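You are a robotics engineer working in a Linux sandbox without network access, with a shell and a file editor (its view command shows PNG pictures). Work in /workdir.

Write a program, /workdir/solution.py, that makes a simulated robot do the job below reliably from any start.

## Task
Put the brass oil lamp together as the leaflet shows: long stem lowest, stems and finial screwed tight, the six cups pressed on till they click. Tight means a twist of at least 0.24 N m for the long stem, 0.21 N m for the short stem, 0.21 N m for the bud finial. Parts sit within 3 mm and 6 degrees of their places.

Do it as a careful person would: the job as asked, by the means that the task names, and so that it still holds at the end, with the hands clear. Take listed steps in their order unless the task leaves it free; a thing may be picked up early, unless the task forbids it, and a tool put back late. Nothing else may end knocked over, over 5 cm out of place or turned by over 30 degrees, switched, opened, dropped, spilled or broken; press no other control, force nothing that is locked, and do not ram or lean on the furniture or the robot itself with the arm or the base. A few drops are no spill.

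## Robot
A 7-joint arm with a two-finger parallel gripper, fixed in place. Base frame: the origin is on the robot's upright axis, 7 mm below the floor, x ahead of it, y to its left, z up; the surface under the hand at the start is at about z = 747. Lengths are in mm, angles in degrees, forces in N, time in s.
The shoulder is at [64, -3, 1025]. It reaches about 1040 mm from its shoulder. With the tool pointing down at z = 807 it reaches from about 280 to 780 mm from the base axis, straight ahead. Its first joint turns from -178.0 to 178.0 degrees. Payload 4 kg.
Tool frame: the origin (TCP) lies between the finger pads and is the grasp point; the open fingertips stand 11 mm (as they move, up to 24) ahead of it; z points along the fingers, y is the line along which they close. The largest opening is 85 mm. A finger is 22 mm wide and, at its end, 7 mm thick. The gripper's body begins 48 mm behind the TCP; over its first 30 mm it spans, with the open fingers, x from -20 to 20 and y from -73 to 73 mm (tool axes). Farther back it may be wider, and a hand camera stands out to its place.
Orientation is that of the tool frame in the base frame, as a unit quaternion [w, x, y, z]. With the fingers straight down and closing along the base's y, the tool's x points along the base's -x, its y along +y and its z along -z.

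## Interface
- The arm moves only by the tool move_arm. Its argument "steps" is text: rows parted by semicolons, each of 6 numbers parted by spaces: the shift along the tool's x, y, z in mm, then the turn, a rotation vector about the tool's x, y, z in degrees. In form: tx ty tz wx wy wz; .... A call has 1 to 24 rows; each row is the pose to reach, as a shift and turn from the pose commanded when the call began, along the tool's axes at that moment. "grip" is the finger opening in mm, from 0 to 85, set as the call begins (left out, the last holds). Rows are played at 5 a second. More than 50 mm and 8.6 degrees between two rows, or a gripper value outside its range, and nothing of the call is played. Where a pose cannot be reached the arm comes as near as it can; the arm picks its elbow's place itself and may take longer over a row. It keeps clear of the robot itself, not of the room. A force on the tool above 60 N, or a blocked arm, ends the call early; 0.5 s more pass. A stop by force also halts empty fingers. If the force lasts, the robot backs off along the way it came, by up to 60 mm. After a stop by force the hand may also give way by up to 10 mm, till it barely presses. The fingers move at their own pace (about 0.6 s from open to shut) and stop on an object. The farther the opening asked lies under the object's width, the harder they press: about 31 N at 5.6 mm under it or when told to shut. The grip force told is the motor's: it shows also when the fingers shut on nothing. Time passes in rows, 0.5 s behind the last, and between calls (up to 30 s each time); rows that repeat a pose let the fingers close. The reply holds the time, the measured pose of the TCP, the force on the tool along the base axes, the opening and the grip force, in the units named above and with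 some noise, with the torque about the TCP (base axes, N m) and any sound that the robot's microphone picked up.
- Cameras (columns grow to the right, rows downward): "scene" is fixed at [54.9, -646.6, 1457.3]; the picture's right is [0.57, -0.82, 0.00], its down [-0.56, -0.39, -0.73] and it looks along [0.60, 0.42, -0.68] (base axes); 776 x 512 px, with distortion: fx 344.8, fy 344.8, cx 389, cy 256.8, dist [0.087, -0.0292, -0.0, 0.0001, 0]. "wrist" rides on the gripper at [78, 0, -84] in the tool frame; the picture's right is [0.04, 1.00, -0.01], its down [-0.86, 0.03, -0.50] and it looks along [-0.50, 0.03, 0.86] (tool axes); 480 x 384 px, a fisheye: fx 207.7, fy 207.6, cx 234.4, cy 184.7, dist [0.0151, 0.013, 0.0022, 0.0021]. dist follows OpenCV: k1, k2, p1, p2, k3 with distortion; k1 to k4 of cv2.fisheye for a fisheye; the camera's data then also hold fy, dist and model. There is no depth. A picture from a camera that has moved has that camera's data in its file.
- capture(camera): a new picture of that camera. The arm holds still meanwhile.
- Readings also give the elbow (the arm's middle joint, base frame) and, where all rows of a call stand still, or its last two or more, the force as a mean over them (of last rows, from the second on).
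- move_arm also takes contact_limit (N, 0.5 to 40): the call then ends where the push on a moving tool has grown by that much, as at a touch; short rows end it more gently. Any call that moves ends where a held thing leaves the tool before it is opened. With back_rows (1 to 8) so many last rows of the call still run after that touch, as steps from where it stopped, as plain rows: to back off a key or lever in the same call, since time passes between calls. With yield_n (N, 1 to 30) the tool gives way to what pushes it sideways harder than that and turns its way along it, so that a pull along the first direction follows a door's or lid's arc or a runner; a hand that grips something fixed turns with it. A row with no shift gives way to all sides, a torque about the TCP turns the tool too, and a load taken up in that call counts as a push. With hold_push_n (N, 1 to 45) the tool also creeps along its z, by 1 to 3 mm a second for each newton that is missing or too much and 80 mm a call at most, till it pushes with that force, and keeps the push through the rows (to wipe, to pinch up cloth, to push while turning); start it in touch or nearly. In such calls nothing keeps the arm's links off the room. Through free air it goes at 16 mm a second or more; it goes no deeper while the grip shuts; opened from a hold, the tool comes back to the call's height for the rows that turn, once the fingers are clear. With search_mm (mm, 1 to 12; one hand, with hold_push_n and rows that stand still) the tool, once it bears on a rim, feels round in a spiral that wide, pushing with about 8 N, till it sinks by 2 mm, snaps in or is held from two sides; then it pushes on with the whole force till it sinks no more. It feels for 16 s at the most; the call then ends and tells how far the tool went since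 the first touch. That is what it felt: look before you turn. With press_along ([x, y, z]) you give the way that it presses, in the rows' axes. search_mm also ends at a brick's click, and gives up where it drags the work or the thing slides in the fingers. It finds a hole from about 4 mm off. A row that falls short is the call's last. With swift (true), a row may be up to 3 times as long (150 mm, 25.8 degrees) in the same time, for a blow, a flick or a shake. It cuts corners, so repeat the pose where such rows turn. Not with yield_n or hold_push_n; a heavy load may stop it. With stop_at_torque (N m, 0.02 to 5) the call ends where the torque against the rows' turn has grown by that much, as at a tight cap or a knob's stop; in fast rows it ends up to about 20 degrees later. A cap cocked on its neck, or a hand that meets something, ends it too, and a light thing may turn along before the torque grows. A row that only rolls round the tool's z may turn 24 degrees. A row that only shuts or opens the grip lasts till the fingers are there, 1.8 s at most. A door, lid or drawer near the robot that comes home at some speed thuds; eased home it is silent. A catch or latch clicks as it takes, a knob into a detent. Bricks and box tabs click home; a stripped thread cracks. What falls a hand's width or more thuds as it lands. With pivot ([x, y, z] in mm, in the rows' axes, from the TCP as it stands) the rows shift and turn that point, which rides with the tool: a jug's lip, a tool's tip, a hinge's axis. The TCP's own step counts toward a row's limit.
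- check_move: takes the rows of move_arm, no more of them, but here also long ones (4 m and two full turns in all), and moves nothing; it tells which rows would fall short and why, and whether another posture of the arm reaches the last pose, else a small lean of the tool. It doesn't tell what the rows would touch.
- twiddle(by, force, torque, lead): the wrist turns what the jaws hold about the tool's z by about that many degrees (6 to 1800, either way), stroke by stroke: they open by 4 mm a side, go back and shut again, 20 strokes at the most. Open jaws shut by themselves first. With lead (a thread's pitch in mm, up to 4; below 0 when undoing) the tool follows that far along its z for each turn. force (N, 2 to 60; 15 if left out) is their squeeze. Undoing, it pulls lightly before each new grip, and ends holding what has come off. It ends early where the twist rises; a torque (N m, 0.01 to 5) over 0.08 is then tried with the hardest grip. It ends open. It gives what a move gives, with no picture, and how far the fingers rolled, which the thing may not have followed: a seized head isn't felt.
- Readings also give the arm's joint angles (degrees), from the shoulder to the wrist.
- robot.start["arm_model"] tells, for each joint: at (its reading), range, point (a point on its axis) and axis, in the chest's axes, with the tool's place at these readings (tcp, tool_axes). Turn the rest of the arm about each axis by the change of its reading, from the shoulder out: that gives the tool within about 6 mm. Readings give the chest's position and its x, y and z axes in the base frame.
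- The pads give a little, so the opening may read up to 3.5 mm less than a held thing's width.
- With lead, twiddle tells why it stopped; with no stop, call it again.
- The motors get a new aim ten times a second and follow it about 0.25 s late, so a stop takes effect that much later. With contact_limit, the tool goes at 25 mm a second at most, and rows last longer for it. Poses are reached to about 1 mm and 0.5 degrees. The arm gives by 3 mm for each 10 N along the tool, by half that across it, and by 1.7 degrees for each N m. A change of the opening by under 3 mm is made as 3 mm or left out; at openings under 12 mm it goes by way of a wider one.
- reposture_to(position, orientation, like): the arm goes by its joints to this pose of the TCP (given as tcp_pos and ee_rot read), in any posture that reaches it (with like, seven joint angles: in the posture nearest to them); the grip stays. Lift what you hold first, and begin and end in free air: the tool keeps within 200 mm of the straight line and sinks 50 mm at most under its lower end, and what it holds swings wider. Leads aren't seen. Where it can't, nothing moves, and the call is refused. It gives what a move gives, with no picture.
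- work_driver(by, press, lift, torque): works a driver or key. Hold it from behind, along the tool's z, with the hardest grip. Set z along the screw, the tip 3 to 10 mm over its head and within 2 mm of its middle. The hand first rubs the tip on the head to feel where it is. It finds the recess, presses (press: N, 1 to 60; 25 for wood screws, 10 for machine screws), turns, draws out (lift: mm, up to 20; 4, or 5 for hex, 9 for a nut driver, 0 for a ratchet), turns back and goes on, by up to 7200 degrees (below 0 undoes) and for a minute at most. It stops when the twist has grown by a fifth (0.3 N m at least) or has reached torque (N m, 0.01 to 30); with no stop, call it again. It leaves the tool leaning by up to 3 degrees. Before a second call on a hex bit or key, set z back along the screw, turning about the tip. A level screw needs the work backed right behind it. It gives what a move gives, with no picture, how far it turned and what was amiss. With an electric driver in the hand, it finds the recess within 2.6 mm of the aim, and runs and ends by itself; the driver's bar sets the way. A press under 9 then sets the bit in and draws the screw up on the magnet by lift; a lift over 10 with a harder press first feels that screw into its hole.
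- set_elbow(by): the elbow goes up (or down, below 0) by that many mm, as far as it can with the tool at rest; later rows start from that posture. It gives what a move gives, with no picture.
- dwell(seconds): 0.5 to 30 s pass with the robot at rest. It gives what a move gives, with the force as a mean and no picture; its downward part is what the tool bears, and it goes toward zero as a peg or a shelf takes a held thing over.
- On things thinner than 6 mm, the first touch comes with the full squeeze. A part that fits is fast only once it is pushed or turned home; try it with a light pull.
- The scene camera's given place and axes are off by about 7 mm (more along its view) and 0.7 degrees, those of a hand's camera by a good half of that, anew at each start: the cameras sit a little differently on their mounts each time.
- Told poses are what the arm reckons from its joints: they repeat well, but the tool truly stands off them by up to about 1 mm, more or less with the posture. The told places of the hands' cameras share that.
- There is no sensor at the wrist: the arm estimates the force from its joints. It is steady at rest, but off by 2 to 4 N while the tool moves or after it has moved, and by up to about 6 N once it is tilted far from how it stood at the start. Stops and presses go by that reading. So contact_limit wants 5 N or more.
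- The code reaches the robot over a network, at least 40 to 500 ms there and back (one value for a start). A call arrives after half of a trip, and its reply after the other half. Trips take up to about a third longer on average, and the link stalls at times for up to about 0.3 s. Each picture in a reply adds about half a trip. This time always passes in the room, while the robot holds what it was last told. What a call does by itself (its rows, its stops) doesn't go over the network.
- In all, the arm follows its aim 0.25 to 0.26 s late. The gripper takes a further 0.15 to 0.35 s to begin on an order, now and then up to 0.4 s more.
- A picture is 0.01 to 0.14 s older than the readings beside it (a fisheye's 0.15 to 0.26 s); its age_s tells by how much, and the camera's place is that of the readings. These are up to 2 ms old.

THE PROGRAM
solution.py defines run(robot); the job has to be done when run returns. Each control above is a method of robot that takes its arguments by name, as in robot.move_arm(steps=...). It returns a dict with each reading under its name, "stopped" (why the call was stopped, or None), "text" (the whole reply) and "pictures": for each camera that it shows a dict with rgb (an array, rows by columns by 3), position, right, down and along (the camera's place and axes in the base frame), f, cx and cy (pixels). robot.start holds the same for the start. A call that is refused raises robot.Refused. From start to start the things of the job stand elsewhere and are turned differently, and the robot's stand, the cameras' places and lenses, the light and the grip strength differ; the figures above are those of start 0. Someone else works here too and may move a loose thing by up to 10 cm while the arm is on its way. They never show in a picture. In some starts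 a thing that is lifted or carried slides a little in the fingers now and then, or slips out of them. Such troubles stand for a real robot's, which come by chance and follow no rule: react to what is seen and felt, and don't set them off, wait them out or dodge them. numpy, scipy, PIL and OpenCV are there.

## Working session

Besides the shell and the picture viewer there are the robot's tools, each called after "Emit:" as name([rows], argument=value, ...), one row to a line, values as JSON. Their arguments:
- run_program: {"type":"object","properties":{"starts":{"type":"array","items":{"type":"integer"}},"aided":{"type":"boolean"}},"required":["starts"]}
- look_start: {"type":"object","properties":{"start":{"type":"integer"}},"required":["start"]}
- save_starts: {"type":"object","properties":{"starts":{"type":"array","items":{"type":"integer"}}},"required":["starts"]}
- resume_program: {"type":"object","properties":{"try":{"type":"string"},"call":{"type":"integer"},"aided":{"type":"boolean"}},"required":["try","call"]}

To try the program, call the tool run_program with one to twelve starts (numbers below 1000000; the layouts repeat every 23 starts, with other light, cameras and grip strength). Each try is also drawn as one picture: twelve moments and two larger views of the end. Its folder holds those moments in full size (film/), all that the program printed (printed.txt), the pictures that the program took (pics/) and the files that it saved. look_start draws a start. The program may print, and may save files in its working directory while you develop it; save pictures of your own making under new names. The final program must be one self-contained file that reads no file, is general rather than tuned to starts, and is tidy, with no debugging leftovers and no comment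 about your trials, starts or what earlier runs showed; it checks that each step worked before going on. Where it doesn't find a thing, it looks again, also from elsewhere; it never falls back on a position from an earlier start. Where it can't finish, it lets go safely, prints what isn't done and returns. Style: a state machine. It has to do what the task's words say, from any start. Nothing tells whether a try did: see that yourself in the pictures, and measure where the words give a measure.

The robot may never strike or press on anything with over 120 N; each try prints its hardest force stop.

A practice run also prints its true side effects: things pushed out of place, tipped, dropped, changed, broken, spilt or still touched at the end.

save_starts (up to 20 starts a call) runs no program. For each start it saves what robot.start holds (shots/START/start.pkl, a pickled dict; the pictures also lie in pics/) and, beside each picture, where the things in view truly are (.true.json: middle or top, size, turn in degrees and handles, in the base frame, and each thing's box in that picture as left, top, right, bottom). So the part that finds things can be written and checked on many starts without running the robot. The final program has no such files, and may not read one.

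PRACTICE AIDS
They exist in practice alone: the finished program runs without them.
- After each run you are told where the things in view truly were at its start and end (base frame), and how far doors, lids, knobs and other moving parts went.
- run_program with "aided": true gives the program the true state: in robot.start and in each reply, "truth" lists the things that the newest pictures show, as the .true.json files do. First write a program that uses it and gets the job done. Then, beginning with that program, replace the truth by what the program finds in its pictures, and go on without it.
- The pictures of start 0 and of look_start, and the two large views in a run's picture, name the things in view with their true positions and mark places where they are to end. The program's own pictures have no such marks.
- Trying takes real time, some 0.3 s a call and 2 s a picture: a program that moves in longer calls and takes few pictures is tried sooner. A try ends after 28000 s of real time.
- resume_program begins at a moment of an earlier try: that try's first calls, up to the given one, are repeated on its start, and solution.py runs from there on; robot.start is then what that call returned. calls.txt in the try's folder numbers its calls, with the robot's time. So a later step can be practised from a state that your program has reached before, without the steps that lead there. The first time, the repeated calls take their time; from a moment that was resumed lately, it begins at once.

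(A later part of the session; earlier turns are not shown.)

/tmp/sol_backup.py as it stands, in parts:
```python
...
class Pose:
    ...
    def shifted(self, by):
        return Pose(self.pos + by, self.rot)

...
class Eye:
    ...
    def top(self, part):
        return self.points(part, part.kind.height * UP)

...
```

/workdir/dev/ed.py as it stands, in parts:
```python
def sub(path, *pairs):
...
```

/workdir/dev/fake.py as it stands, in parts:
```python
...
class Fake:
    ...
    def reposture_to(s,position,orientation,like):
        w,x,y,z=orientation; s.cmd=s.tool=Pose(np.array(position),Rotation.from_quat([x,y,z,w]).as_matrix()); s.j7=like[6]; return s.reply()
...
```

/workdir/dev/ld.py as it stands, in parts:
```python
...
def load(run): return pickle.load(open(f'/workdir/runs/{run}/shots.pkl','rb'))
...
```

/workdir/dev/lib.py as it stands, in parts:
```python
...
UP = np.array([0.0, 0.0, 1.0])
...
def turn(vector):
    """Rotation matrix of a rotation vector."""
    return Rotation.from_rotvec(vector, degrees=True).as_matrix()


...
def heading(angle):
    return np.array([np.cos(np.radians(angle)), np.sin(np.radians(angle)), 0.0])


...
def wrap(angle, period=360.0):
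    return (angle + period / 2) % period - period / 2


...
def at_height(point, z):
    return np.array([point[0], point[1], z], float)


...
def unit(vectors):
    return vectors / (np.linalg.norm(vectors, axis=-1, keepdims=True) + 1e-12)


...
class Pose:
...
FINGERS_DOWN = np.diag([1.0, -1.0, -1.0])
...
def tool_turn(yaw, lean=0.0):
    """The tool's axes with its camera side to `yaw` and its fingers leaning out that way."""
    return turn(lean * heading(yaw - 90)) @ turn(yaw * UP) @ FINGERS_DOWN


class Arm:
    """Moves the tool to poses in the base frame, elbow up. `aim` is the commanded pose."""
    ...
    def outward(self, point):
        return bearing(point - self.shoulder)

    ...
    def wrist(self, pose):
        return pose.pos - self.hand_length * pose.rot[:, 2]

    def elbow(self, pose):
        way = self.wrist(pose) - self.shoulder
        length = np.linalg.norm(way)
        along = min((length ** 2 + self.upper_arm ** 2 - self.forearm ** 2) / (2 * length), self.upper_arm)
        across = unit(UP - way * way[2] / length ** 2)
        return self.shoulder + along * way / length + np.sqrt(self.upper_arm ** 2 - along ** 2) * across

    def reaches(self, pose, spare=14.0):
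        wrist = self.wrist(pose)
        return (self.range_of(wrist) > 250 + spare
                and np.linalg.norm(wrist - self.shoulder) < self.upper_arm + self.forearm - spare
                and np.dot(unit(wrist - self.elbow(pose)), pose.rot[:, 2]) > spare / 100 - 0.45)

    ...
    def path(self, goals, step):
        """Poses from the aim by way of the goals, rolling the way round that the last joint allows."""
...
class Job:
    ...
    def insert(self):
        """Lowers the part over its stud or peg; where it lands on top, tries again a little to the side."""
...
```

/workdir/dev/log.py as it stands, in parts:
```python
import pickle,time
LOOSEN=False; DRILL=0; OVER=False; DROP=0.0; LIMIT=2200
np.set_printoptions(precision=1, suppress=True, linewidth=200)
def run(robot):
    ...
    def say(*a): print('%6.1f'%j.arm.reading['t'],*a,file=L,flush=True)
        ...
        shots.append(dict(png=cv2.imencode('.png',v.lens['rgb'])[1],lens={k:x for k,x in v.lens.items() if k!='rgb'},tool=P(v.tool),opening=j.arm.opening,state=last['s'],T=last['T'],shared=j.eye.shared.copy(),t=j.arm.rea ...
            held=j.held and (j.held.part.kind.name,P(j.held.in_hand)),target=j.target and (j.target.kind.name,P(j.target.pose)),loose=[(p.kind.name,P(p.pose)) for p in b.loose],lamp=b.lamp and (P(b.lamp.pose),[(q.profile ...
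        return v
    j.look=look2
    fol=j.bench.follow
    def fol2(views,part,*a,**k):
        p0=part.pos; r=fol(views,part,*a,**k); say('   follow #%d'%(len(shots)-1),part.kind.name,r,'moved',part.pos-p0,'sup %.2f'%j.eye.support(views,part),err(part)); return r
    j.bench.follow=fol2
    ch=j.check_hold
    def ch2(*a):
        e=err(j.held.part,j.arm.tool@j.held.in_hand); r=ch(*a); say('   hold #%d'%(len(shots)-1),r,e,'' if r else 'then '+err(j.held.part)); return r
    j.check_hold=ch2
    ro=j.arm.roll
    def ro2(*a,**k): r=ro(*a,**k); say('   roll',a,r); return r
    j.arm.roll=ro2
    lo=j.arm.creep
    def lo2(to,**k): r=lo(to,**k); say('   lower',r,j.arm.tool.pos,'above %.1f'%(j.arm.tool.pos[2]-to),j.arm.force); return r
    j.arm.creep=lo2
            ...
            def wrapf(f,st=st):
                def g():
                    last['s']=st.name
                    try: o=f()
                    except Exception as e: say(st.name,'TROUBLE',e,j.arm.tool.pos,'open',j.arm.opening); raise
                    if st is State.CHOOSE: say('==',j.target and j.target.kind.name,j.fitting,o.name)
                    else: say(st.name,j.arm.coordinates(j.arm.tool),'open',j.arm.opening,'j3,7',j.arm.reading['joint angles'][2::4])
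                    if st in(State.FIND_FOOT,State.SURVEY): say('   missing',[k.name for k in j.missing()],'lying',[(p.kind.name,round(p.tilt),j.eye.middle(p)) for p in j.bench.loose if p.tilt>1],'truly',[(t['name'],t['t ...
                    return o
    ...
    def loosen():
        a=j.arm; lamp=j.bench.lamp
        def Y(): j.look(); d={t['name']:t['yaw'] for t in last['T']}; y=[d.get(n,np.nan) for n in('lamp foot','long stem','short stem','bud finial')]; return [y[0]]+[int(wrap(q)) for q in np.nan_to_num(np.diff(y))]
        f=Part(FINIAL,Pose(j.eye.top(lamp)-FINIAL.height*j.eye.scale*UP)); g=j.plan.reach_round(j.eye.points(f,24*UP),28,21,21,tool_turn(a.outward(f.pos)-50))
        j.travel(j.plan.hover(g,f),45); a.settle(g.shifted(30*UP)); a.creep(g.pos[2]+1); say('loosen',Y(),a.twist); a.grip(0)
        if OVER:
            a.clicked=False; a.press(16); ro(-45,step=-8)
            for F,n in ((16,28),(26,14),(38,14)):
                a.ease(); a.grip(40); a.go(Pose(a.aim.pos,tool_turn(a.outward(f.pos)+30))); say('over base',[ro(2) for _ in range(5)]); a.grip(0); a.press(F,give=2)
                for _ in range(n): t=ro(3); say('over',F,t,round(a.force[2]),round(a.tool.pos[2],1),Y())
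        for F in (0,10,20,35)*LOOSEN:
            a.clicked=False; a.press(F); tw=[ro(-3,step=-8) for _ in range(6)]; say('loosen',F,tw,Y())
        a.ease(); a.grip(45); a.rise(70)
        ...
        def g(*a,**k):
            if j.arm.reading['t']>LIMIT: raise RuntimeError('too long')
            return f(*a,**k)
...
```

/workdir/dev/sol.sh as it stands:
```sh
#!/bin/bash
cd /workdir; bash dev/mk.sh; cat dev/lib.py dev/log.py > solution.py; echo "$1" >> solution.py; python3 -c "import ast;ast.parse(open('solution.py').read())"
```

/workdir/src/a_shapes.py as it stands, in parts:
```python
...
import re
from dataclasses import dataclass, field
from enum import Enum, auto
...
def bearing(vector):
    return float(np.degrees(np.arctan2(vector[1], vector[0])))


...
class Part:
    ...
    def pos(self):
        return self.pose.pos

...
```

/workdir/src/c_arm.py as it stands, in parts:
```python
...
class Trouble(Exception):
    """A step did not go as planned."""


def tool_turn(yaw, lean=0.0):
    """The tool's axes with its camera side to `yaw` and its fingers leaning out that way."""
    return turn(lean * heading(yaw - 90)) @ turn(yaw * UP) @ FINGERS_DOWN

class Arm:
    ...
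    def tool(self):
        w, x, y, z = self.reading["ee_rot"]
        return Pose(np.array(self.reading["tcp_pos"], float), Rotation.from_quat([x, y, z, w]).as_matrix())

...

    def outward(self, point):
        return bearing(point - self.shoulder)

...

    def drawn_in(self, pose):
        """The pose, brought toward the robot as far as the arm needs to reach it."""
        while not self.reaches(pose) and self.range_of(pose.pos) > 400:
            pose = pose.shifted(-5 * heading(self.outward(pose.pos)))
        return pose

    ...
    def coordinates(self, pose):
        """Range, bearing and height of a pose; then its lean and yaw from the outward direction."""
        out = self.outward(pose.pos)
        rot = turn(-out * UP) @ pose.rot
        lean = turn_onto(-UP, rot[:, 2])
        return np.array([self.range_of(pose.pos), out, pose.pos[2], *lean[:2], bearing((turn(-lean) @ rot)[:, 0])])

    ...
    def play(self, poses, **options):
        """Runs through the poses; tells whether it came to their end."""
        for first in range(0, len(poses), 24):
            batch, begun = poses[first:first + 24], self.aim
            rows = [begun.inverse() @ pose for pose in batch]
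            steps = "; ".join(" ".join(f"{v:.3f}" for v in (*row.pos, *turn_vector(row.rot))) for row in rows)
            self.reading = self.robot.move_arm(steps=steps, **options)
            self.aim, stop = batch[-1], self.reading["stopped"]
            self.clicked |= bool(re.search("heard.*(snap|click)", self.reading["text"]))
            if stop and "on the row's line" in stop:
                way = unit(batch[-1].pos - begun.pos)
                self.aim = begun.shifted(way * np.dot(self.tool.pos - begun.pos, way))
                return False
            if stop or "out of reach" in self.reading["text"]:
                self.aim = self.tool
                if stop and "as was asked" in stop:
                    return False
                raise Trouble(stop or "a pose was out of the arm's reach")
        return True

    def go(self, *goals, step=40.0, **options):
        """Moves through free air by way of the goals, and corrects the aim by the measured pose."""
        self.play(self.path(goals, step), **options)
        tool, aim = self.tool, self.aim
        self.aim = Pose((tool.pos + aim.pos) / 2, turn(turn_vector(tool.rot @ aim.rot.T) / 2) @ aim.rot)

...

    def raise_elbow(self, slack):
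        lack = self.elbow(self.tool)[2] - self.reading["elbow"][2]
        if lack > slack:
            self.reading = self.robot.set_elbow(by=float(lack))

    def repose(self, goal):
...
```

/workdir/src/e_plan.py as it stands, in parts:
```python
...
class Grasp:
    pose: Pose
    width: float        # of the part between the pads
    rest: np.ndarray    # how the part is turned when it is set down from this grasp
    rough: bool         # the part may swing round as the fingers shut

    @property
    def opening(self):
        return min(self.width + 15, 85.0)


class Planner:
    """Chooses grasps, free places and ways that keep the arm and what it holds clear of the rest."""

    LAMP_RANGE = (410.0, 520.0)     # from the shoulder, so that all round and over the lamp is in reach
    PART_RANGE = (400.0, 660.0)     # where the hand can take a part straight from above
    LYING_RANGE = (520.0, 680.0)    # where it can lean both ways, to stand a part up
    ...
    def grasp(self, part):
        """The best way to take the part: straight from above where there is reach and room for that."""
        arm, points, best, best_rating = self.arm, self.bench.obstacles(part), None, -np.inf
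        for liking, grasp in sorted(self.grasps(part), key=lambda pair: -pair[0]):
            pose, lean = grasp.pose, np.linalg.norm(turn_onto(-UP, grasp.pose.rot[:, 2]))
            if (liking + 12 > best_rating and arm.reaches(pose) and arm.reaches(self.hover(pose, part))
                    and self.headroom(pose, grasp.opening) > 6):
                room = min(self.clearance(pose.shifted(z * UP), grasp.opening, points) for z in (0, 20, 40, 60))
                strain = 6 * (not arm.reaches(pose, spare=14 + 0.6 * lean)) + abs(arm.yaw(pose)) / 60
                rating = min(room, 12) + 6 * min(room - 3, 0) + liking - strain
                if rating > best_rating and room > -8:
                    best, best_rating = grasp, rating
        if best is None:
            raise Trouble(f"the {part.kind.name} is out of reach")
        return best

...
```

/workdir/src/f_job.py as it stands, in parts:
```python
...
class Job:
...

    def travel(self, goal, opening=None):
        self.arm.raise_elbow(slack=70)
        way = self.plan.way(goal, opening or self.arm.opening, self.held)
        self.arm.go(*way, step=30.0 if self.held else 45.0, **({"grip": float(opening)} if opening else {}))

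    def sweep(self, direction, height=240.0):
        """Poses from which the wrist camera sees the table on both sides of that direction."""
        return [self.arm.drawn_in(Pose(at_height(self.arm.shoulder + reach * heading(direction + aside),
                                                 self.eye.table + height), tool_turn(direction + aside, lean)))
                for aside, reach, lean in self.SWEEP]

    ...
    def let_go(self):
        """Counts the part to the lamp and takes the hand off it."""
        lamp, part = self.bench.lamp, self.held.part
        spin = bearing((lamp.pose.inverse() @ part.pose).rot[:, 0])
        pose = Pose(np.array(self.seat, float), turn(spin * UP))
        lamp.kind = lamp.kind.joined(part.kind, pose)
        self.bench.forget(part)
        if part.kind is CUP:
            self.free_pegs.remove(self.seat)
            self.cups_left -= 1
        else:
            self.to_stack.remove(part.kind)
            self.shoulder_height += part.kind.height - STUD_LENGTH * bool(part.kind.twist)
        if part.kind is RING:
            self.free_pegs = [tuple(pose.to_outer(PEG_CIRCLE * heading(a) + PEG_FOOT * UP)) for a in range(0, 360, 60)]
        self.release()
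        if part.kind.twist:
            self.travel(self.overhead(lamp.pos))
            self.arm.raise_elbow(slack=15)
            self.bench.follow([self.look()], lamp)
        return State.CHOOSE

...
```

```bash
cd /workdir && python3 - <<'E'
import re,glob
for r in sorted(glob.glob('runs/02[6-9]*')+glob.glob('runs/03[0-4]*')):
    try: L=open(r+'/log.txt').read().split('\n')
    except: continue
    R=[]
    for l in L:
        m=re.search(r'(\w+) \[([^\]]*)\] open .* j3,7 \[(.*)\]',l)
        if not m: continue
        try: c=[round(float(x)) for x in m.group(2).split()]; j=[round(float(x)) for x in m.group(3).split(',')]
        except: continue
        if len(c)==6: R.append((m.group(1),[c[0]]+c[3:],j))
    for i in range(2,len(R)-1):
        if R[i][0]=='SET_DOWN' and R[i-1][0]=='PICK' and max(abs(R[i][1][1]-R[i-1][1][1]),abs(R[i][1][2]-R[i-1][1][2]))>15:
            print(r[5:],'before',R[i-2][2],'PICK',*R[i-1][1:],'SET',*R[i][1:],'next',*R[i+1][1:])
E
python3 - <<'E'
import sys,pickle; sys.path.insert(0,'/workdir/dev')
from lib import *
class R: start=pickle.load(open('/workdir/shots/0/start.pkl','rb'))
a=Arm(R)
for lean in (-42,-35,-30,-20,-10,20,30,40,50,55):
    ok=[r for r in range(250,1000,5) if all(a.reaches(Pose(at_height(a.shoulder+r*heading(0),z),tool_turn(0,lean))) for z in (775,830))]
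    ok2=[r for r in range(250,1000,5) if all(a.reaches(Pose(at_height(a.shoulder+r*heading(0),z),tool_turn(0,lean))) for z in (820,870))]
    print(lean,ok[0],ok[-1],ok2[0],ok2[-1])
E
```

```text
026_start8 before [-23, 76] PICK [643, 15, 3, 101] [-30, 100] SET [660, 0, -15, 1] [-2, 0] next [650, 1, -40, 2] [-2, 0]
026_start8 before [-2, 0] PICK [650, 1, -40, 2] [-2, 0] SET [658, -54, -1, 91] [20, 67] next [657, 0, 0, 0] [12, 6]
027_start33 before [-11, 80] PICK [590, 26, 14, 118] [-25, 126] SET [577, -34, 21, 56] [11, 44] next [573, 0, 0, 0] [8, 6]
028_start47 before [36, -160] PICK [640, 1, -40, 1] [6, -17] SET [659, -30, 7, 63] [-4, 48] next [659, 0, 0, 0] [-7, -3]
028_start50 before [-63, 54] PICK [604, 39, 9, 102] [-76, 96] SET [599, 22, 21, -44] [-45, -46] next [438, 0, 0, 0] [-48, -42]
032_start57 before [24, 8] PICK [426, -6, -29, -10] [7, -4] SET [449, 3, 33, -8] [9, -1] next [465, 0, 0, 0] [-7, -6]
032_start57 before [23, 7] PICK [550, 36, -35, 46] [-52, 119] SET [597, -38, 17, 67] [44, 63] next [452, 0, 0, 0] [60, 23]
032_start57 before [60, 23] PICK [583, 28, -9, 72] [20, 125] SET [603, -26, 21, 49] [48, 50] next [597, 0, 0, 0] [48, 29]
032_start57 before [58, 15] PICK [543, 17, 25, 146] [9, 159] SET [529, -19, 27, 35] [45, 44] next [523, 0, 0, 0] [47, 34]
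032_start57 before [1, 0] PICK [554, 25, -43, 30] [-55, 79] SET [597, -39, 16, 67] [-37, 41] next [452, 0, 0, 0] [-61, -25]
032_start57 before [-61, -25] PICK [580, 28, -11, 70] [-72, 48] SET [602, -27, 19, 57] [21, 51] next [598, 0, 0, 0] [20, 13]
032_start57 before [29, 10] PICK [603, 2, -30, 4] [-4, 43] SET [629, -29, 14, 62] [31, 57] next [626, 0, 0, 0] [31, 17]
032_start57 before [41, 12] PICK [494, 36, -35, 46] [4, 165] SET [542, 33, 27, -50] [32, -26] next [397, 0, 0, 0] [41, 11]
032_start57 before [34, 8] PICK [516, 1, -30, 2] [-15, 39] SET [549, -11, 31, 18] [24, 21] next [540, 0, 0, 0] [23, 18]
032_start58 before [-8, -4] PICK [611, -47, -16, -71] [38, -109] SET [632, -38, 12, 74] [0, 61] next [630, 0, 0, 0] [-5, -2]
032_start58 before [17, 6] PICK [619, -29, -9, -72] [43, -79] SET [633, 30, 13, -66] [9, -51] next [557, 0, 0, 0] [8, 6]
032_start59 before [22, 12] PICK [637, 47, -15, 72] [-24, 116] SET [648, 39, 8, -78] [9, -62] next [653, 0, 0, 0] [14, 7]
032_start59 before [-9, 21] PICK [570, 29, 6, 102] [-23, 116] SET [573, 20, 26, -36] [10, -26] next [654, 0, 0, 0] [-3, -2]
032_start59 before [-8, -1] PICK [525, -2, -30, -3] [7, -15] SET [554, -15, 29, 28] [-4, 20] next [549, 0, 0, 0] [-6, -3]
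032_start59 before [-15, -2] PICK [447, 36, -35, 46] [-59, 116] SET [458, -1, 42, 2] [-47, -20] next [330, 0, 0, 0] [-78, -17]
032_start59 before [-78, -17] PICK [419, 3, -30, 6] [-53, -113] SET [456, 0, 33, -2] [-44, -24] next [450, 0, 0, 0] [-47, -40]
032_start59 before [-75, -16] PICK [429, 36, -34, 46] [-53, 31] SET [429, 2, 42, -2] [44, -158] next [330, 0, 0, 0] [71, -173]
032_start59 before [69, -173] PICK [425, -1, -30, -2] [44, -54] SET [455, 1, 33, -1] [-7, -4] next [449, 0, 0, 0] [-7, -6]
032_start59 before [-11, -1] PICK [372, -44, -24, -61] [39, -152] SET [429, 0, 42, 0] [-13, -6] next [330, 0, 0, 0] [-13, -1]
032_start59 before [-11, 0] PICK [419, 23, -19, 49] [-38, 92] SET [436, -2, 33, 2] [16, 9] next [430, 0, 0, 0] [14, 12]
032_start59 before [8, 4] PICK [559, 0, -50, 0] [-8, 8] SET [580, 35, 22, -58] [-13, -48] next [435, 0, 0, 0] [-15, -8]
032_start59 before [-15, -8] PICK [565, -26, -15, -61] [22, -94] SET [588, -25, 21, 48] [-11, 34] next [586, 0, 0, 0] [-12, -7]
032_start59 before [-16, -9] PICK [602, 28, 10, 110] [-48, 109] SET [592, -26, 21, 50] [-15, 36] next [589, 0, 0, 0] [-18, -11]
032_start59 before [-23, -12] PICK [631, 0, -50, 0] [11, -14] SET [643, 42, 6, -81] [-34, -69] next [498, 0, 0, 0] [-35, -20]
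032_start59 before [-35, -20] PICK [636, -30, -3, -85] [2, -113] SET [638, 31, 12, -70] [-27, -63] next [636, 0, 0, 0] [-26, -13]
032_start59 before [-3, 0] PICK [462, -36, -35, -46] [0, -170] SET [554, -33, 26, 52] [-22, 32] next [409, 0, 0, 0] [-32, -9]
032_start59 before [-32, -9] PICK [530, 27, -12, 66] [-49, 66] SET [554, 16, 29, -26] [-14, -23] next [545, 0, 0, 0] [-14, -10]
032_start59 before [-16, -4] PICK [503, -24, -18, -54] [15, -111] SET [542, 12, 31, -20] [-25, -24] next [536, 0, 0, 0] [-28, -20]
032_start59 before [11, 1] PICK [485, -44, -24, -62] [32, -140] SET [554, -45, 23, -118] [22, -130] next [409, 0, 0, 0] [-19, -5]
032_start59 before [-19, -5] PICK [538, 0, -50, 0] [8, -7] SET [566, -35, 22, 58] [16, 47] next [421, 0, 0, 0] [19, 5]
032_start59 before [26, 7] PICK [551, -1, -30, -1] [-3, 27] SET [585, -23, 23, 42] [26, 40] next [580, 0, 0, 0] [25, 17]
032_start59 before [-20, -6] PICK [568, 1, -30, 1] [0, -20] SET [598, -26, 20, 52] [-9, 39] next [593, 0, 0, 0] [-11, -6]
033_start60 before [-18, -9] PICK [496, 25, -43, 30] [-39, 41] SET [524, 28, 31, -43] [-18, -37] next [379, 0, 0, 0] [-25, -13]
033_start60 before [36, 20] PICK [543, 0, -50, 0] [-26, 25] SET [598, 37, 19, -63] [0, -50] next [453, 0, 0, 0] [0, 0]
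033_start60 before [-5, -3] PICK [666, 30, 5, 99] [-37, 105] SET [661, -33, 6, 82] [-5, 64] next [672, 0, 0, 16] [-8, 13]
033_start60 before [16, 9] PICK [635, -1, -50, -1] [-10, 13] SET [660, -40, 5, 83] [33, 75] next [558, 0, 0, 0] [40, 27]
033_start60 before [25, 14] PICK [545, -1, -30, -1] [-5, 30] SET [572, -20, 26, 38] [26, 38] next [453, 0, 0, 0] [24, 21]
033_start60 before [28, 7] PICK [452, 14, 16, -15] [25, 15] SET [470, 0, 0, -1] [31, 25] next [626, 0, 0, -180] [40, -164]
033_start60 before [1, 1] PICK [567, -44, -24, -61] [52, -95] SET [635, 42, 4, -84] [-43, -75] next [490, 0, 0, 0] [-46, -27]
033_start60 before [-14, -3] PICK [460, -17, -5, -45] [10, -71] SET [411, 0, 0, -3] [-11, -14] next [468, 0, 0, 0] [-17, -14]
033_start60 before [-25, -12] PICK [507, 17, 7, -44] [-16, -35] SET [541, 0, 0, 0] [-14, -10] next [422, 50, 0, 90] [-64, 96]
033_start60 before [-14, -10] PICK [422, 50, 0, 90] [-64, 96] SET [600, 36, 18, -63] [20, -47] next [632, 0, 0, 0] [27, 15]
033_start60 before [30, 17] PICK [808, 0, -35, 0] [17, 24] SET [670, -34, -6, -80] [22, -100] next [525, 0, 0, 0] [-10, -6]
033_start60 before [-10, -6] PICK [663, 6, -55, 6] [-6, 4] SET [643, 33, -20, -121] [-21, -82] next [738, 0, -12, 0] [-19, -8]
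033_start60 before [-25, -12] PICK [464, -4, 30, -173] [23, -163] SET [459, 14, 30, -25] [-17, -24] next [641, 0, 0, 0] [-14, -7]
033_start60 before [-8, -4] PICK [605, -26, -30, -40] [40, -76] SET [587, 2, 23, -2] [-9, -4] next [390, 0, 0, 0] [-11, -11]
033_start60 before [-8, -3] PICK [436, -22, 20, -134] [30, -135] SET [496, -1, 33, 1] [-14, -6] next [399, 0, -12, 0] [-26, -16]
033_start61 before [-26, -6] PICK [420, -23, 19, -129] [16, -143] SET [406, 15, 30, -31] [-17, -28] next [853, 0, -30, 0] [-22, -10]
033_start61 before [-20, -8] PICK [439, -24, -18, -53] [32, -103] SET [462, 1, 33, -2] [-17, -10] next [444, 40, 31, 128] [-64, 118]
033_start61 before [-17, -10] PICK [444, 40, 31, 128] [-64, 118] SET [420, 1, 40, -1] [32, 16] next [365, 0, 0, 0] [22, 22]
033_start61 before [-2, 0] PICK [662, -2, -50, -2] [4, -3] SET [658, -39, 6, 82] [17, 70] next [658, -39, 6, 82] [17, 70]
033_start61 before [16, 4] PICK [515, 13, -27, 25] [-30, 95] SET [543, 10, 31, -19] [28, -6] next [393, 0, 0, 33] [21, 55]
033_start61 before [24, 6] PICK [630, 2, -55, 2] [-27, 28] SET [655, 38, 7, -80] [1, -64] next [656, 38, 7, -80] [1, -64]
033_start61 before [15, 4] PICK [408, -36, -35, -46] [-53, -172] SET [539, -30, 29, 45] [-37, 23] next [394, 0, 0, 0] [0, 0]
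033_start61 before [16, 4] PICK [511, 22, -21, 46] [-23, 98] SET [535, 3, 33, -4] [20, 4] next [530, 3, 33, -4] [20, 4]
033_start61 before [51, 14] PICK [573, -1, -30, -2] [-4, 54] SET [604, -28, 17, 59] [36, 57] next [604, -28, 18, 59] [36, 58]
034_start62 before [-6, -2] PICK [549, -45, -21, -65] [22, -132] SET [587, -35, 19, 62] [-15, 44] next [581, 0, 0, 0] [-18, -11]
034_start62 before [-1, 0] PICK [586, 13, -48, 15] [-38, 40] SET [588, -37, 19, 62] [30, 56] next [444, 0, 0, 0] [38, 13]
034_start62 before [38, 13] PICK [571, 26, -14, 61] [6, 115] SET [588, 23, 23, -46] [30, -31] next [582, 0, 0, 0] [34, 21]
034_start64 before [0, 0] PICK [534, -1, -50, -1] [1, -1] SET [567, -33, 22, 56] [23, 51] next [559, 0, 0, 0] [22, 15]
034_start64 before [0, 0] PICK [539, 9, -28, 17] [-21, 43] SET [650, -32, 8, 74] [14, 62] next [694, 0, 0, -38] [9, -34]
034_start64 before [8, 4] PICK [660, -3, -50, -3] [0, 3] SET [659, 40, 3, -86] [-12, -69] next [658, 0, 0, 0] [-9, -4]
034_start64 before [2, 1] PICK [544, 44, -24, 61] [-39, 120] SET [672, -42, 2, 87] [16, 69] next [527, 0, 0, 0] [16, 6]
034_start64 before [14, 6] PICK [646, 0, 0, 15] [7, 19] SET [677, 42, 2, -88] [5, -66] next [531, 0, 0, 0] [15, 6]
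034_start64 before [15, 6] PICK [676, 26, -43, 30] [-50, 90] SET [676, -42, 1, 89] [71, -93] next [532, 0, 0, 0] [75, -149]
034_start64 before [56, -173] PICK [467, 36, -35, 46] [1, -10] SET [537, 30, 30, -45] [-28, -42] next [392, 0, 0, 0] [-37, -22]
034_start64 before [-8, -3] PICK [604, 0, -50, 0] [7, -8] SET [623, 41, 11, -75] [-29, -63] next [477, 0, 0, 0] [-36, -14]
034_start64 before [-36, -14] PICK [608, -28, -9, -73] [0, -111] SET [614, -29, 15, 62] [-24, 43] next [610, 0, 0, 0] [-28, -16]
034_start64 before [-35, -12] PICK [510, -25, -43, -31] [-16, -166] SET [541, 30, 30, -46] [-47, -49] next [396, 0, 0, 0] [-66, -24]
034_start64 before [-66, -24] PICK [517, -26, -14, -60] [-22, -130] SET [536, 5, 32, -8] [-46, -21] next [528, 0, 0, 0] [-49, -34]
034_start65 before [-4, -1] PICK [600, 25, -43, 30] [-54, 80] SET [645, 42, 7, -80] [-38, -71] next [499, 0, 0, 0] [-40, -22]
034_start65 before [-40, -22] PICK [639, -30, -3, -83] [-3, -113] SET [636, 31, 12, -71] [-31, -65] next [658, 0, 0, 0] [-31, -14]
034_start67 before [-13, -8] PICK [602, -4, -50, -4] [18, -18] SET [652, -40, 5, 82] [12, 67] next [650, 0, 0, 0] [8, 4]
034_start67 before [35, 10] PICK [489, 26, -43, 31] [20, 169] SET [544, 32, 28, -48] [28, -26] next [399, 0, 0, 0] [35, 9]
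034_start67 before [35, 9] PICK [515, -22, -21, -46] [43, -45] SET [537, 6, 33, -10] [13, -3] next [529, 0, 0, 0] [12, 10]
034_start68 before [2, 0] PICK [427, -35, -35, -45] [62, -119] SET [522, 30, 31, -44] [-56, 127] next [378, 0, 0, 0] [-102, 114]
-42 250 465 250 445
-35 250 515 250 495
-30 250 550 250 530
-20 250 605 250 600
-10 250 655 250 650
20 370 820 370 810
30 420 870 420 865
40 465 915 465 915
50 505 955 505 955
55 520 970 520 970
```

```bash
cd /workdir && python3 - <<'E'
import re,glob,sys,pickle; sys.path.insert(0,'/workdir/dev')
from lib import *
class R: start=pickle.load(open('/workdir/shots/0/start.pkl','rb'))
a=Arm(R); out=[]
for r in sorted(glob.glob('runs/02[2-9]*')+glob.glob('runs/03[0-4]*')):
    try: L=open(r+'/log.txt').read().split('\n')
    except: continue
    for l in L:
        m=re.search(r'(\w+) \[([^\]]*)\] open .* j3,7 \[(.*)\]',l)
        if not m or m.group(1) not in('PICK','SET_DOWN'): continue
        try: c=[float(x) for x in m.group(2).split()]; j=[round(float(x)) for x in m.group(3).split(',')]
        except: continue
        if len(c)!=6 or abs(c[3])<5: continue
        p=Pose(at_height(a.shoulder+c[0]*heading(0),c[2]-25),turn([c[3],c[4],0])@turn(c[5]*UP)@FINGERS_DOWN)
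        w=a.wrist(p); f=unit(w-a.elbow(p)); s=heading(a.outward(w)+90); n=np.cross(s,f); z=p.rot[:,2]
        out.append((round(z@n,2),round(z@s,2),round(wrap(j[1]-c[5])),j[0],m.group(1),round(c[0]),round(c[3]),round(c[4])))
for o in sorted(out)[:75]: print(o)
E
```

```text
(np.float64(-0.69), np.float64(0.14), -2, -6, 'PICK', 663, 6, -55)
(np.float64(-0.6), np.float64(-0.15), -5, 16, 'SET_DOWN', 650, -6, -55)
(np.float64(-0.59), np.float64(-0.15), 3, 9, 'SET_DOWN', 651, -6, -55)
(np.float64(-0.59), np.float64(0.33), 25, -38, 'PICK', 586, 13, -48)
(np.float64(-0.58), np.float64(-0.15), -6, 17, 'SET_DOWN', 652, -6, -54)
(np.float64(-0.51), np.float64(0.61), 11, -39, 'PICK', 496, 25, -43)
(np.float64(-0.48), np.float64(0.62), 138, 20, 'PICK', 489, 26, -43)
(np.float64(-0.46), np.float64(-0.6), -135, -16, 'PICK', 510, -25, -43)
(np.float64(-0.45), np.float64(-0.14), 6, 7, 'PICK', 426, -6, -29)
(np.float64(-0.41), np.float64(0.58), 48, -55, 'PICK', 554, 25, -43)
(np.float64(-0.32), np.float64(0.56), 50, -54, 'PICK', 600, 25, -43)
(np.float64(-0.21), np.float64(0.54), 60, -50, 'PICK', 676, 26, -43)
(np.float64(-0.2), np.float64(-0.74), -74, 62, 'PICK', 427, -35, -35)
(np.float64(-0.16), np.float64(-0.76), -126, -53, 'PICK', 408, -36, -35)
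(np.float64(-0.15), np.float64(-0.74), -124, 0, 'PICK', 462, -36, -35)
(np.float64(-0.15), np.float64(0.74), 70, -59, 'PICK', 447, 36, -35)
(np.float64(-0.15), np.float64(0.75), -15, -53, 'PICK', 429, 36, -34)
(np.float64(-0.14), np.float64(0.74), -56, 1, 'PICK', 467, 36, -35)
(np.float64(-0.13), np.float64(0.2), 26, -21, 'PICK', 539, 9, -28)
(np.float64(-0.13), np.float64(0.73), 119, 4, 'PICK', 494, 36, -35)
(np.float64(-0.12), np.float64(0.73), 85, -55, 'PICK', 512, 36, -35)
(np.float64(-0.12), np.float64(0.74), 26, -58, 'PICK', 459, 36, -34)
(np.float64(-0.1), np.float64(0.29), 70, -30, 'PICK', 515, 13, -27)
(np.float64(-0.08), np.float64(0.72), 73, -52, 'PICK', 550, 36, -35)
(np.float64(0.03), np.float64(-0.53), -36, 40, 'PICK', 605, -26, -30)
(np.float64(0.04), np.float64(0.47), 43, -38, 'PICK', 419, 23, -19)
(np.float64(0.13), np.float64(-0.48), -50, 32, 'PICK', 439, -24, -18)
(np.float64(0.13), np.float64(-0.44), 1, 43, 'PICK', 515, -22, -21)
(np.float64(0.14), np.float64(0.44), 52, -23, 'PICK', 511, 22, -21)
(np.float64(0.16), np.float64(-0.75), -91, 39, 'PICK', 372, -44, -24)
(np.float64(0.19), np.float64(-0.77), -78, 32, 'PICK', 485, -44, -24)
(np.float64(0.2), np.float64(-0.32), -2, 30, 'PICK', 629, -15, -26)
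(np.float64(0.23), np.float64(-0.76), -34, 52, 'PICK', 567, -44, -24)
(np.float64(0.23), np.float64(-0.47), -57, 15, 'PICK', 503, -24, -18)
(np.float64(0.23), np.float64(0.77), 59, -39, 'PICK', 544, 44, -24)
(np.float64(0.31), np.float64(-0.76), -67, 22, 'PICK', 549, -45, -21)
(np.float64(0.33), np.float64(-0.49), -70, -22, 'PICK', 517, -26, -14)
(np.float64(0.41), np.float64(-0.51), -49, 4, 'SET_DOWN', 617, -27, -19)
(np.float64(0.42), np.float64(-0.49), -33, 22, 'PICK', 565, -26, -15)
(np.float64(0.43), np.float64(0.49), 0, -49, 'PICK', 530, 27, -12)
(np.float64(0.44), np.float64(0.49), 54, 6, 'PICK', 571, 26, -14)
(np.float64(0.45), np.float64(0.6), 39, -21, 'SET_DOWN', 643, 33, -20)
(np.float64(0.46), np.float64(-0.76), -38, 38, 'PICK', 611, -47, -16)
(np.float64(0.49), np.float64(0.76), 44, -24, 'PICK', 637, 47, -15)
(np.float64(0.52), np.float64(-0.3), -26, 10, 'PICK', 460, -17, -5)
(np.float64(0.53), np.float64(0.5), -22, -72, 'PICK', 580, 28, -11)
(np.float64(0.57), np.float64(0.5), 53, 20, 'PICK', 583, 28, -9)
(np.float64(0.6), np.float64(0.67), 6, -64, 'PICK', 422, 50, 0)
(np.float64(0.61), np.float64(-0.5), -38, 0, 'PICK', 608, -28, -9)
(np.float64(0.63), np.float64(-0.5), -6, 43, 'PICK', 619, -29, -9)
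(np.float64(0.65), np.float64(-0.76), -24, 20, 'SET_DOWN', 658, -54, -1)
(np.float64(0.7), np.float64(0.12), 3, -11, 'PICK', 537, 7, -1)
(np.float64(0.74), np.float64(-0.57), -20, 22, 'SET_DOWN', 670, -34, -6)
(np.float64(0.74), np.float64(-0.17), 3, 22, 'SET_DOWN', 648, -9, -8)
(np.float64(0.77), np.float64(-0.64), 178, 71, 'SET_DOWN', 676, -42, 1)
(np.float64(0.77), np.float64(-0.63), -18, 16, 'SET_DOWN', 672, -42, 2)
(np.float64(0.77), np.float64(-0.5), -30, -3, 'PICK', 639, -30, -3)
(np.float64(0.77), np.float64(-0.5), -28, 2, 'PICK', 636, -30, -3)
(np.float64(0.77), np.float64(0.63), 22, 5, 'SET_DOWN', 677, 42, 2)
(np.float64(0.78), np.float64(-0.49), -10, 34, 'PICK', 623, -30, 0)
(np.float64(0.79), np.float64(-0.11), -8, -2, 'PICK', 564, -6, 2)
(np.float64(0.79), np.float64(0.6), 9, -38, 'SET_DOWN', 645, 42, 7)
(np.float64(0.79), np.float64(0.61), 9, -43, 'SET_DOWN', 635, 42, 4)
(np.float64(0.79), np.float64(0.61), 23, -24, 'PICK', 529, 48, 14)
(np.float64(0.8), np.float64(-0.59), -8, 33, 'SET_DOWN', 660, -40, 5)
(np.float64(0.8), np.float64(-0.58), -12, 17, 'SET_DOWN', 658, -39, 6)
(np.float64(0.8), np.float64(-0.54), -12, 22, 'SET_DOWN', 554, -45, 23)
(np.float64(0.8), np.float64(0.11), 2, -8, 'PICK', 714, 6, -10)
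(np.float64(0.8), np.float64(0.27), 10, -16, 'PICK', 507, 17, 7)
(np.float64(0.8), np.float64(0.57), 16, 9, 'SET_DOWN', 648, 39, 8)
(np.float64(0.8), np.float64(0.6), 16, -12, 'SET_DOWN', 659, 40, 3)
(np.float64(0.8), np.float64(0.61), 12, -34, 'SET_DOWN', 643, 42, 6)
(np.float64(0.81), np.float64(-0.59), -15, 12, 'SET_DOWN', 652, -40, 5)
(np.float64(0.81), np.float64(-0.54), -13, 0, 'SET_DOWN', 632, -38, 12)
(np.float64(0.81), np.float64(0.58), 20, 9, 'SET_DOWN', 636, 41, 10)
```

```bash
cd /workdir && cat dev/ed.py && head -30 src/a_shapes.py && python3 - <<'E'
exec(open('dev/ed.py').read())
sub('src/c_arm.py',
('''    """A step did not go as planned."""
''','''    """A step did not go as planned."""


class OutOfReach(Trouble):
    """The arm fell short of a pose."""
'''),
('''                raise Trouble(stop or "a pose was out of the arm's reach")''',
 '''                raise Trouble(stop) if stop else OutOfReach("a pose was out of the arm's reach")'''),
('''    def outward(self, point):''','''    @property
    def elbow_sag(self):
        return self.elbow(self.tool)[2] - self.reading["elbow"][2]

    @property
    def contorted(self):
        """Tells whether the elbow has sunk far or the wrist has flipped over."""
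        return self.elbow_sag > 150 or (self.tool.rot[2, 2] < -0.99 and abs(self.reading["joint angles"][4]) > 90)

    def outward(self, point):'''),
('''    def drawn_in(self, pose):''','''    def skews(self, pose):
        """Tells whether the hand bends mostly sideways from the forearm, so that the wrist may flip over."""
        side, fingers = heading(self.outward(self.wrist(pose)) + 90), pose.rot[:, 2]
        inward = np.cross(side, unit(self.wrist(pose) - self.elbow(pose)))
        return abs(fingers @ side) > 0.25 and fingers @ inward < 0.35

    def drawn_in(self, pose):'''),
('''    def raise_elbow(self, slack):
        lack = self.elbow(self.tool)[2] - self.reading["elbow"][2]
        if lack > slack:
            self.reading = self.robot.set_elbow(by=float(lack))
''','''    def raise_elbow(self):
        if self.elbow_sag > 15 and self.tool.rot[2, 2] < -0.99:
            self.reading = self.robot.set_elbow(by=float(self.elbow_sag))
'''))
sub('src/e_plan.py',
('''                strain = 6 * (not arm.reaches(pose, spare=14 + 0.6 * lean)) + abs(arm.yaw(pose)) / 60
''','''                strain = 20 * arm.skews(pose) + 6 * (not arm.reaches(pose, 14 + 0.6 * lean)) + abs(arm.yaw(pose)) / 60
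'''))
sub('src/f_job.py',
(('    def travel(self, goal','    def sweep('),'''    def cross(self, goal, opening=None):
        self.arm.raise_elbow()
        way = self.plan.way(goal, opening or self.arm.opening, self.held)
        self.arm.go(*way, step=30.0 if self.held else 45.0, **({"grip": float(opening)} if opening else {}))

    def unwind(self):
        """Lifts the hand over everything, and there brings the arm back to its plain posture."""
        arm, height = self.arm, max(self.eye.top(self.bench.lamp)[2] + 90, self.eye.table + 330)
        for _ in range(12):
            with suppress(OutOfReach, self.robot.Refused):
                out, yaw = arm.outward(arm.aim.pos), bearing(arm.aim.rot[:, 0]) - arm.reading["joint angles"][6]
                if arm.aim.pos[2] < height - 10:
                    self.cross(arm.drawn_in(Pose(at_height(arm.aim.pos, height), tool_turn(yaw))))
                arm.repose(Pose(at_height(arm.shoulder + 640 * heading(out), self.eye.table + 530), tool_turn(out, 70)))
                return
        raise Trouble("the arm does not come back to its plain posture")

    def travel(self, goal, opening=None):
        """Goes to the goal over what stands about; if the arm gets contorted on the way, comes anew from above."""
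        with suppress(OutOfReach):
            self.cross(goal, opening)
            if not self.arm.contorted:
                return
        self.unwind()
        self.cross(goal, opening)

'''),
('self.arm.raise_elbow(slack=15)','self.arm.raise_elbow()'))
sub('src/a_shapes.py',('from dataclasses','from contextlib import suppress\nfrom dataclasses'))
sub('dev/log.py',("j.arm.reading['joint angles'][2::4]","j.arm.reading['joint angles'][2::2]"),
("    ch=j.check_hold\n","""    un=j.unwind
    def un2(): say('UNWIND TROUBLE from',j.arm.coordinates(j.arm.tool),j.arm.reading['joint angles']); un(); say('   unwound',j.arm.reading['joint angles'])
    j.unwind=un2
    ch=j.check_hold
"""))
E
bash dev/sol.sh "DROP=0.4; LIMIT=3200"; sed -n 60,100p src/f_job.py; cat dev/fake.py | head -70
```

```text
def sub(path, *pairs):
    path='/workdir/'+path; s=open(path).read()
    for a,b in pairs:
        if isinstance(a,tuple):
            assert s.count(a[0])==1,(path,a,s.count(a[0])); i=s.index(a[0]); k=s.index(a[1],i+1); s=s[:i]+b+s[k:]
        else:
            assert s.count(a)==1,(path,a,s.count(a)); s=s.replace(a,b)
    open(path,'w').write(s)
"""Assembles the brass oil lamp in the leaflet's order.

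foot, drip pan, long stem, branch ring, short stem, crown dish, bud finial, six cups

The parts are found by fitting their outlines to the wrist camera's pictures; the same fit
gives the table's height, the size of the kit and the camera's seat on its bracket.
Lengths are in mm, angles in degrees, forces in N, torques in N m.
"""
import re
from dataclasses import dataclass, field
from enum import Enum, auto
from itertools import product

import cv2
import numpy as np
from scipy import ndimage
from scipy.spatial import cKDTree
from scipy.spatial.transform import Rotation

# --------------------------------------------------------------------------- geometry

UP = np.array([0.0, 0.0, 1.0])
AROUND = np.linspace(0.0, 2 * np.pi, 48, endpoint=False)


def turn(vector):
    """Rotation matrix of a rotation vector."""
    return Rotation.from_rotvec(vector, degrees=True).as_matrix()


                if state is State.WITHDRAW:
                    state = State.END
                else:
                    state = State.RECOVER if troubles < self.MOST_TROUBLES else State.WITHDRAW
        undone = [f"the {kind.name} is not on" for kind in self.to_stack] + self.faults
        undone += [f"{self.cups_left} of the cups are not on"] * (self.cups_left > 0)
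        print("Not done: " + "; ".join(undone) if undone else "The lamp is put together.")

    # ---- looking and moving

    def look(self):
        picture = self.robot.capture(camera="wrist")["pictures"]["wrist"]
        view = View(picture, self.eye.seat, self.arm.tool, self.arm.opening)
        self.bench.forget_moved(view, self.held and self.held.part)
        return view

    def cross(self, goal, opening=None):
        self.arm.raise_elbow()
        way = self.plan.way(goal, opening or self.arm.opening, self.held)
        self.arm.go(*way, step=30.0 if self.held else 45.0, **({"grip": float(opening)} if opening else {}))

    def unwind(self):
        """Lifts the hand over everything, and there brings the arm back to its plain posture."""
        arm, height = self.arm, max(self.eye.top(self.bench.lamp)[2] + 90, self.eye.table + 330)
        for _ in range(12):
            with suppress(OutOfReach, self.robot.Refused):
                out, yaw = arm.outward(arm.aim.pos), bearing(arm.aim.rot[:, 0]) - arm.reading["joint angles"][6]
                if arm.aim.pos[2] < height - 10:
                    self.cross(arm.drawn_in(Pose(at_height(arm.aim.pos, height), tool_turn(yaw))))
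                arm.repose(Pose(at_height(arm.shoulder + 640 * heading(out), self.eye.table + 530), tool_turn(out, 70)))
                return
        raise Trouble("the arm does not come back to its plain posture")

    def travel(self, goal, opening=None):
        """Goes to the goal over what stands about; if the arm gets contorted on the way, comes anew from above."""
        with suppress(OutOfReach):
            self.cross(goal, opening)
            if not self.arm.contorted:
                return
        self.unwind()
        self.cross(goal, opening)
import sys,pickle,json,glob,time
from lib import *
np.set_printoptions(precision=1, suppress=True, linewidth=200)
cv2.setNumThreads(1)
K={k.name:k for k in STACK+[FOOT,CUP]}
class Fake:
    class Refused(Exception): pass
    def __init__(s,n,drop=None):
        st=pickle.load(open(f'/workdir/shots/{n}/start.pkl','rb')); s.start=st
        T=json.load(open(glob.glob(f'/workdir/shots/{n}/pics/*scene*.true.json')[0]))
        if isinstance(T,dict): T=T.get('things',T)
        s.z0=T[0]['foot_top_z'][0]; s.eye=Eye(s.z0); s.sc=s.eye.shared[7]=T[0]['size'][0]/144
        s.P=[Part(K[t['name']],Pose(at_height(t['centre'],s.z0),turn(t['yaw']*UP))) for t in T if t['name'] in K]
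        s.arm=Arm(s); s.cmd=s.tool=s.arm.tool; s.op=85.; s.held=None; s.t=0; s.f=0; s.j7=st['joint angles'][6]
        w=s.lens=st['pictures']['wrist']; s.v=View(w,np.zeros(6)); s.mount=s.tool.inverse()@s.v.told
        az=s.arm.outward(s.P[0].pos); C=[(-370,-620),(430,-620),(430,620),(-370,620),(-370,-620)]
        s.edge=np.array([s.P[0].pos+u*heading(az)+v*heading(az+90) for i in range(4) for u,v in np.linspace(C[i],C[i+1],30)]); s.on=[s.P[0]]; s.minroom=(99,''); s.drop=drop or {}; s.rng=np.random.default_rng(n); s.calls=0; s.pics=0
    def floor(s,p):
        if p.tilt<3 and p.kind is CUP:
            r=[q for q in s.on if q.kind is RING]
            for a in range(0,360,60) if r else ():
                d=level_distance(s.eye.points(r[0],66*heading(a)),p.pos)
                if d<12: return r[0].pos[2]+(5.5*s.sc+1 if d<2 else 13.5*s.sc)
        elif p.tilt<3 and p.kind is not FOOT and level_distance(p.pos,s.P[0].pos)<14:
            top=s.eye.top([q for q in s.on if not q.kind.hole][-1])[2]
            return top if level_distance(p.pos,s.P[0].pos)>2 else top-28*s.sc if p.kind.hole else top-10*s.sc+4.4
        return s.z0+(p.pos[2]-s.eye.skin([p])[:,2].min() if p.tilt>3 else 0)
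    def reply(s,stop=None,text=''):
        x,y,z,w=Rotation.from_matrix(s.tool.rot).as_quat(); s.calls+=1; s.t+=.7
        return {'t':s.t,'tcp_pos':s.tool.pos,'ee_rot':[w,x,y,z],'opening':s.op,'contact_force':[0,0,s.f],'ft_torque':[0,0,.5*bool(s.held)],'grasp_force':97 if s.held else 0,'joint angles':[0]*6+[s.j7],'elbow':s.arm.elbow(s.tool),'stopped':stop,'text':text+'\n'+(stop or '')}
    def move_arm(s,steps,grip=None,contact_limit=None):
        if grip is not None:
            s.t+=.6
            if s.held and grip>s.op:
                p=s.held[0]; s.held=None
                if p.pos[2]-s.floor(p)>3 and p not in s.on: print('!! released in air',p.kind.name)
                if p.lying and not p.kind.twist: p.pose=Bench(s.eye).resting(p.kind,s.eye.middle(p),turn(63*(p.kind is CUP)*heading(bearing(p.pose.rot[:,2])+90))).pose
                if s.eye.skin([p])[:,2].min()>s.z0+20 and p not in s.on: s.on.append(p)
            if not s.held:
                o=s.op; s.op=grip
                for p in s.P:
                    g=s.tool.to_inner(s.eye.points(p,p.grip.height*UP)); w=p.grip.width*s.sc
                    if grip<w<o+1 and abs(g[0])<9 and abs(g[1])<8 and -12<g[2]<26:
                        if p not in s.on: p.pose=p.pose.shifted(-g[1]*s.tool.rot[:,1])
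                        s.held=(p,s.tool.inverse()@p.pose); s.op=w
        b=prev=s.cmd; rows=[np.array(r.split(),float) for r in steps.split(';')]; assert len(rows)<=24
        for r in rows:
            g=b@Pose(r[:3],turn(r[3:]))
            rv=turn_vector(prev.rot.T@g.rot)
            assert np.linalg.norm(g.pos-prev.pos)<=50 and (np.linalg.norm(rv)<=8.6),(g.pos-prev.pos,rv)
            prev=s.cmd=s.tool=g; s.t+=.2; s.f=0; s.j7+=wrap(s.arm.yaw(g)-s.j7)
            if abs(s.j7)>200: print('!! j7',s.j7)
            if not s.arm.reaches(g,0): print('!! reach',s.arm.coordinates(g))
            O=[p for p in s.P if not(s.held and p is s.held[0])]
            room=(99,'') if s.held and s.held[0].pos[2]-s.floor(s.held[0])<6 else min((hand_clearance(g,s.op,s.eye.skin([p])),p.kind.name+' hand %.0f'%s.t) for p in O); s.minroom=min(s.minroom,room,(s.arm.link_clearance(g,s.eye.skin(O)),'link'))
            if s.held:
                p,h=s.held; z=p.pos[2]; p.pose=g@h; pen=(z if p in s.on and p.kind is not FOOT else s.floor(p))-p.pos[2]
                if p.kind is FOOT: s.minroom=min(s.minroom,(cKDTree(s.eye.skin(O)).query(s.eye.skin([p]))[0].min(),'foot'))
                if s.drop.get(p.kind) and p.pos[2]>s.z0+90 and min(level_distance(p.pos,q.pos)-q.kind.radius for q in O)>50:
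                    B=Bench(s.eye); p.pose=B.resting(p.kind,p.pos,turn(s.drop[p.kind].pop()*heading(s.rng.uniform(0,360)))).pose; s.held=None; s.op=0; s.cmd=s.tool
                    return s.reply('the held thing left the tool')
                if p.kind.twist and pen>0 and abs(rv[2])>5 and p.pos[2]>s.z0+20 and p not in s.on: s.on.append(p)
                if pen>0 or (p in s.on and p.kind.twist):
                    s.tool=g.shifted(pen*UP); p.pose=s.tool@h; s.f=2*pen
                    if contact_limit and s.f>contact_limit: s.cmd=s.tool; s.f=0; return s.reply("changed by as much as was asked; on the row's line")
        return s.reply(text='heard: snap' if s.f>30 else '')
    def twiddle(s,by,torque,lead):
        s.t+=by/14
        s.tw=not getattr(s,'tw',0)
        if s.tw: return s.reply()
```

```bash
cd /workdir && python3 - <<'E'
exec(open('dev/ed.py').read())
sub('dev/log.py',("LOOSEN=False;","FLIP=0; LOOSEN=False;"),("    if OVER:\n        ch0","""    if FLIP:
        tr=j.travel; nn=[0]
        def tr2(*a,**k):
            nn[0]+=1
            if nn[0]%FLIP==0:
                back=j.arm.aim; un(); g=j.arm.tool; x,y,z,w=Rotation.from_matrix(g.rot).as_quat(); s=(-1)**(nn[0]//FLIP); s2=(-1)**(nn[0]//FLIP//2)
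                for _ in range(5):
                    with suppress(robot.Refused): j.arm.reading=robot.reposture_to(position=g.pos.tolist(),like=[j.arm.outward(g.pos),0,0,100,170*s,-10,-170*s*s2],orientation=[float(v) for v in (w,x,y,z)]); break
                j.arm.aim=j.arm.tool
                with suppress(OutOfReach): j.cross(back.shifted(30*UP))
                say('FLIPPED TROUBLE',j.arm.reading['joint angles'])
            return tr(*a,**k)
        j.travel=tr2
    if OVER:
        ch0"""))
E
bash dev/sol.sh "FLIP=7; LIMIT=2200"; cd dev && python3 fake.py 0 1 2>&1 | tail -12
```

```text
The long stem took a twist of 0.50 N m.
The short stem took a twist of 0.50 N m.
The bud finial took a twist of 0.50 N m.
The lamp is put together.
0 t 953 calls 353 pics 71 cpu 40 on 13 setdowns 4 surveys 0 room 1.2 branch ring hand 287 site [519.7 239.9 747. ]
The long stem took a twist of 0.50 N m.
The short stem took a twist of 0.50 N m.
The bud finial took a twist of 0.50 N m.
The lamp is put together.
1 t 931 calls 342 pics 68 cpu 40 on 13 setdowns 3 surveys 0 room 2.0 branch ring hand 314 site [489.5 290.  741. ]
```

Emit:
run_program(starts=[70], aided=true)

```text
start 70: the program ran to its end; ended at 1699 s after 839 calls; force stops 0; side effects: none; picture: runs/036_start70/film.png
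truly, at the start (base frame, mm): lamp foot middle [614.0, 313.0, 775.0], turned -90.0 degrees; drip pan middle [529.0, 455.0, 750.0], turned -98.0 degrees; branch ring middle [747.0, 504.0, 750.0], turned -80.0 degrees; crown dish middle [697.0, 98.0, 750.0], turned -105.0 degrees; long stem middle [721.0, 36.0, 786.0], turned -127.0 degrees; short stem middle [662.0, 585.0, 778.0], turned -125.0 degrees; bud finial middle [463.0, 556.0, 769.0], turned -71.0 degrees; oil cup middle [476.0, 218.0, 755.0], turned -87.0 degrees; oil cup middle [510.0, 82.0, 755.0], turned -101.0 degrees; oil cup middle [499.0, -38.0, 755.0], turned -91.0 degrees; oil cup middle [600.0, 172.0, 755.0], turned -94.0 degrees; oil cup middle [599.0, 49.0, 755.0], turned -119.0 degrees; oil cup middle [759.0, -44.0, 755.0], turned -50.0 degrees
truly, at the end (base frame, mm): lamp foot middle [519.0, 290.0, 775.0], turned 158.0 degrees; drip pan middle [520.0, 290.0, 790.0], turned 145.0 degrees; branch ring middle [520.0, 291.0, 871.0], turned -95.0 degrees; crown dish middle [520.0, 290.0, 936.0], turned -94.0 degrees; long stem middle [519.0, 290.0, 845.0], turned 124.0 degrees; short stem middle [519.0, 290.0, 917.0], turned -177.0 degrees; bud finial middle [519.0, 290.0, 973.0], turned 123.0 degrees; oil cup middle [580.0, 318.0, 882.0], turned -121.0 degrees; oil cup middle [526.0, 357.0, 882.0], turned -11.0 degrees; oil cup middle [465.0, 329.0, 882.0], turned 94.0 degrees; oil cup middle [574.0, 252.0, 882.0], turned 44.0 degrees; oil cup middle [513.0, 224.0, 882.0], turned -165.0 degrees; oil cup middle [459.0, 263.0, 882.0], turned 127.0 degrees
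The long stem took a twist of 0.53 N m.
The short stem took a twist of 0.57 N m.
PICK: stopped in row 3: the held thing left the tool; the commanded pose is now the measured one
ALIGN: the lamp is no longer in its place
ALIGN: the lamp is no longer in its place
ALIGN: stopped in row 8: the held thing left the tool; the commanded pose is now the measured one
ALIGN: stopped in row 10: the held thing left the tool; the commanded pose is now the measured one
Not done: the bud finial did not come tight
```

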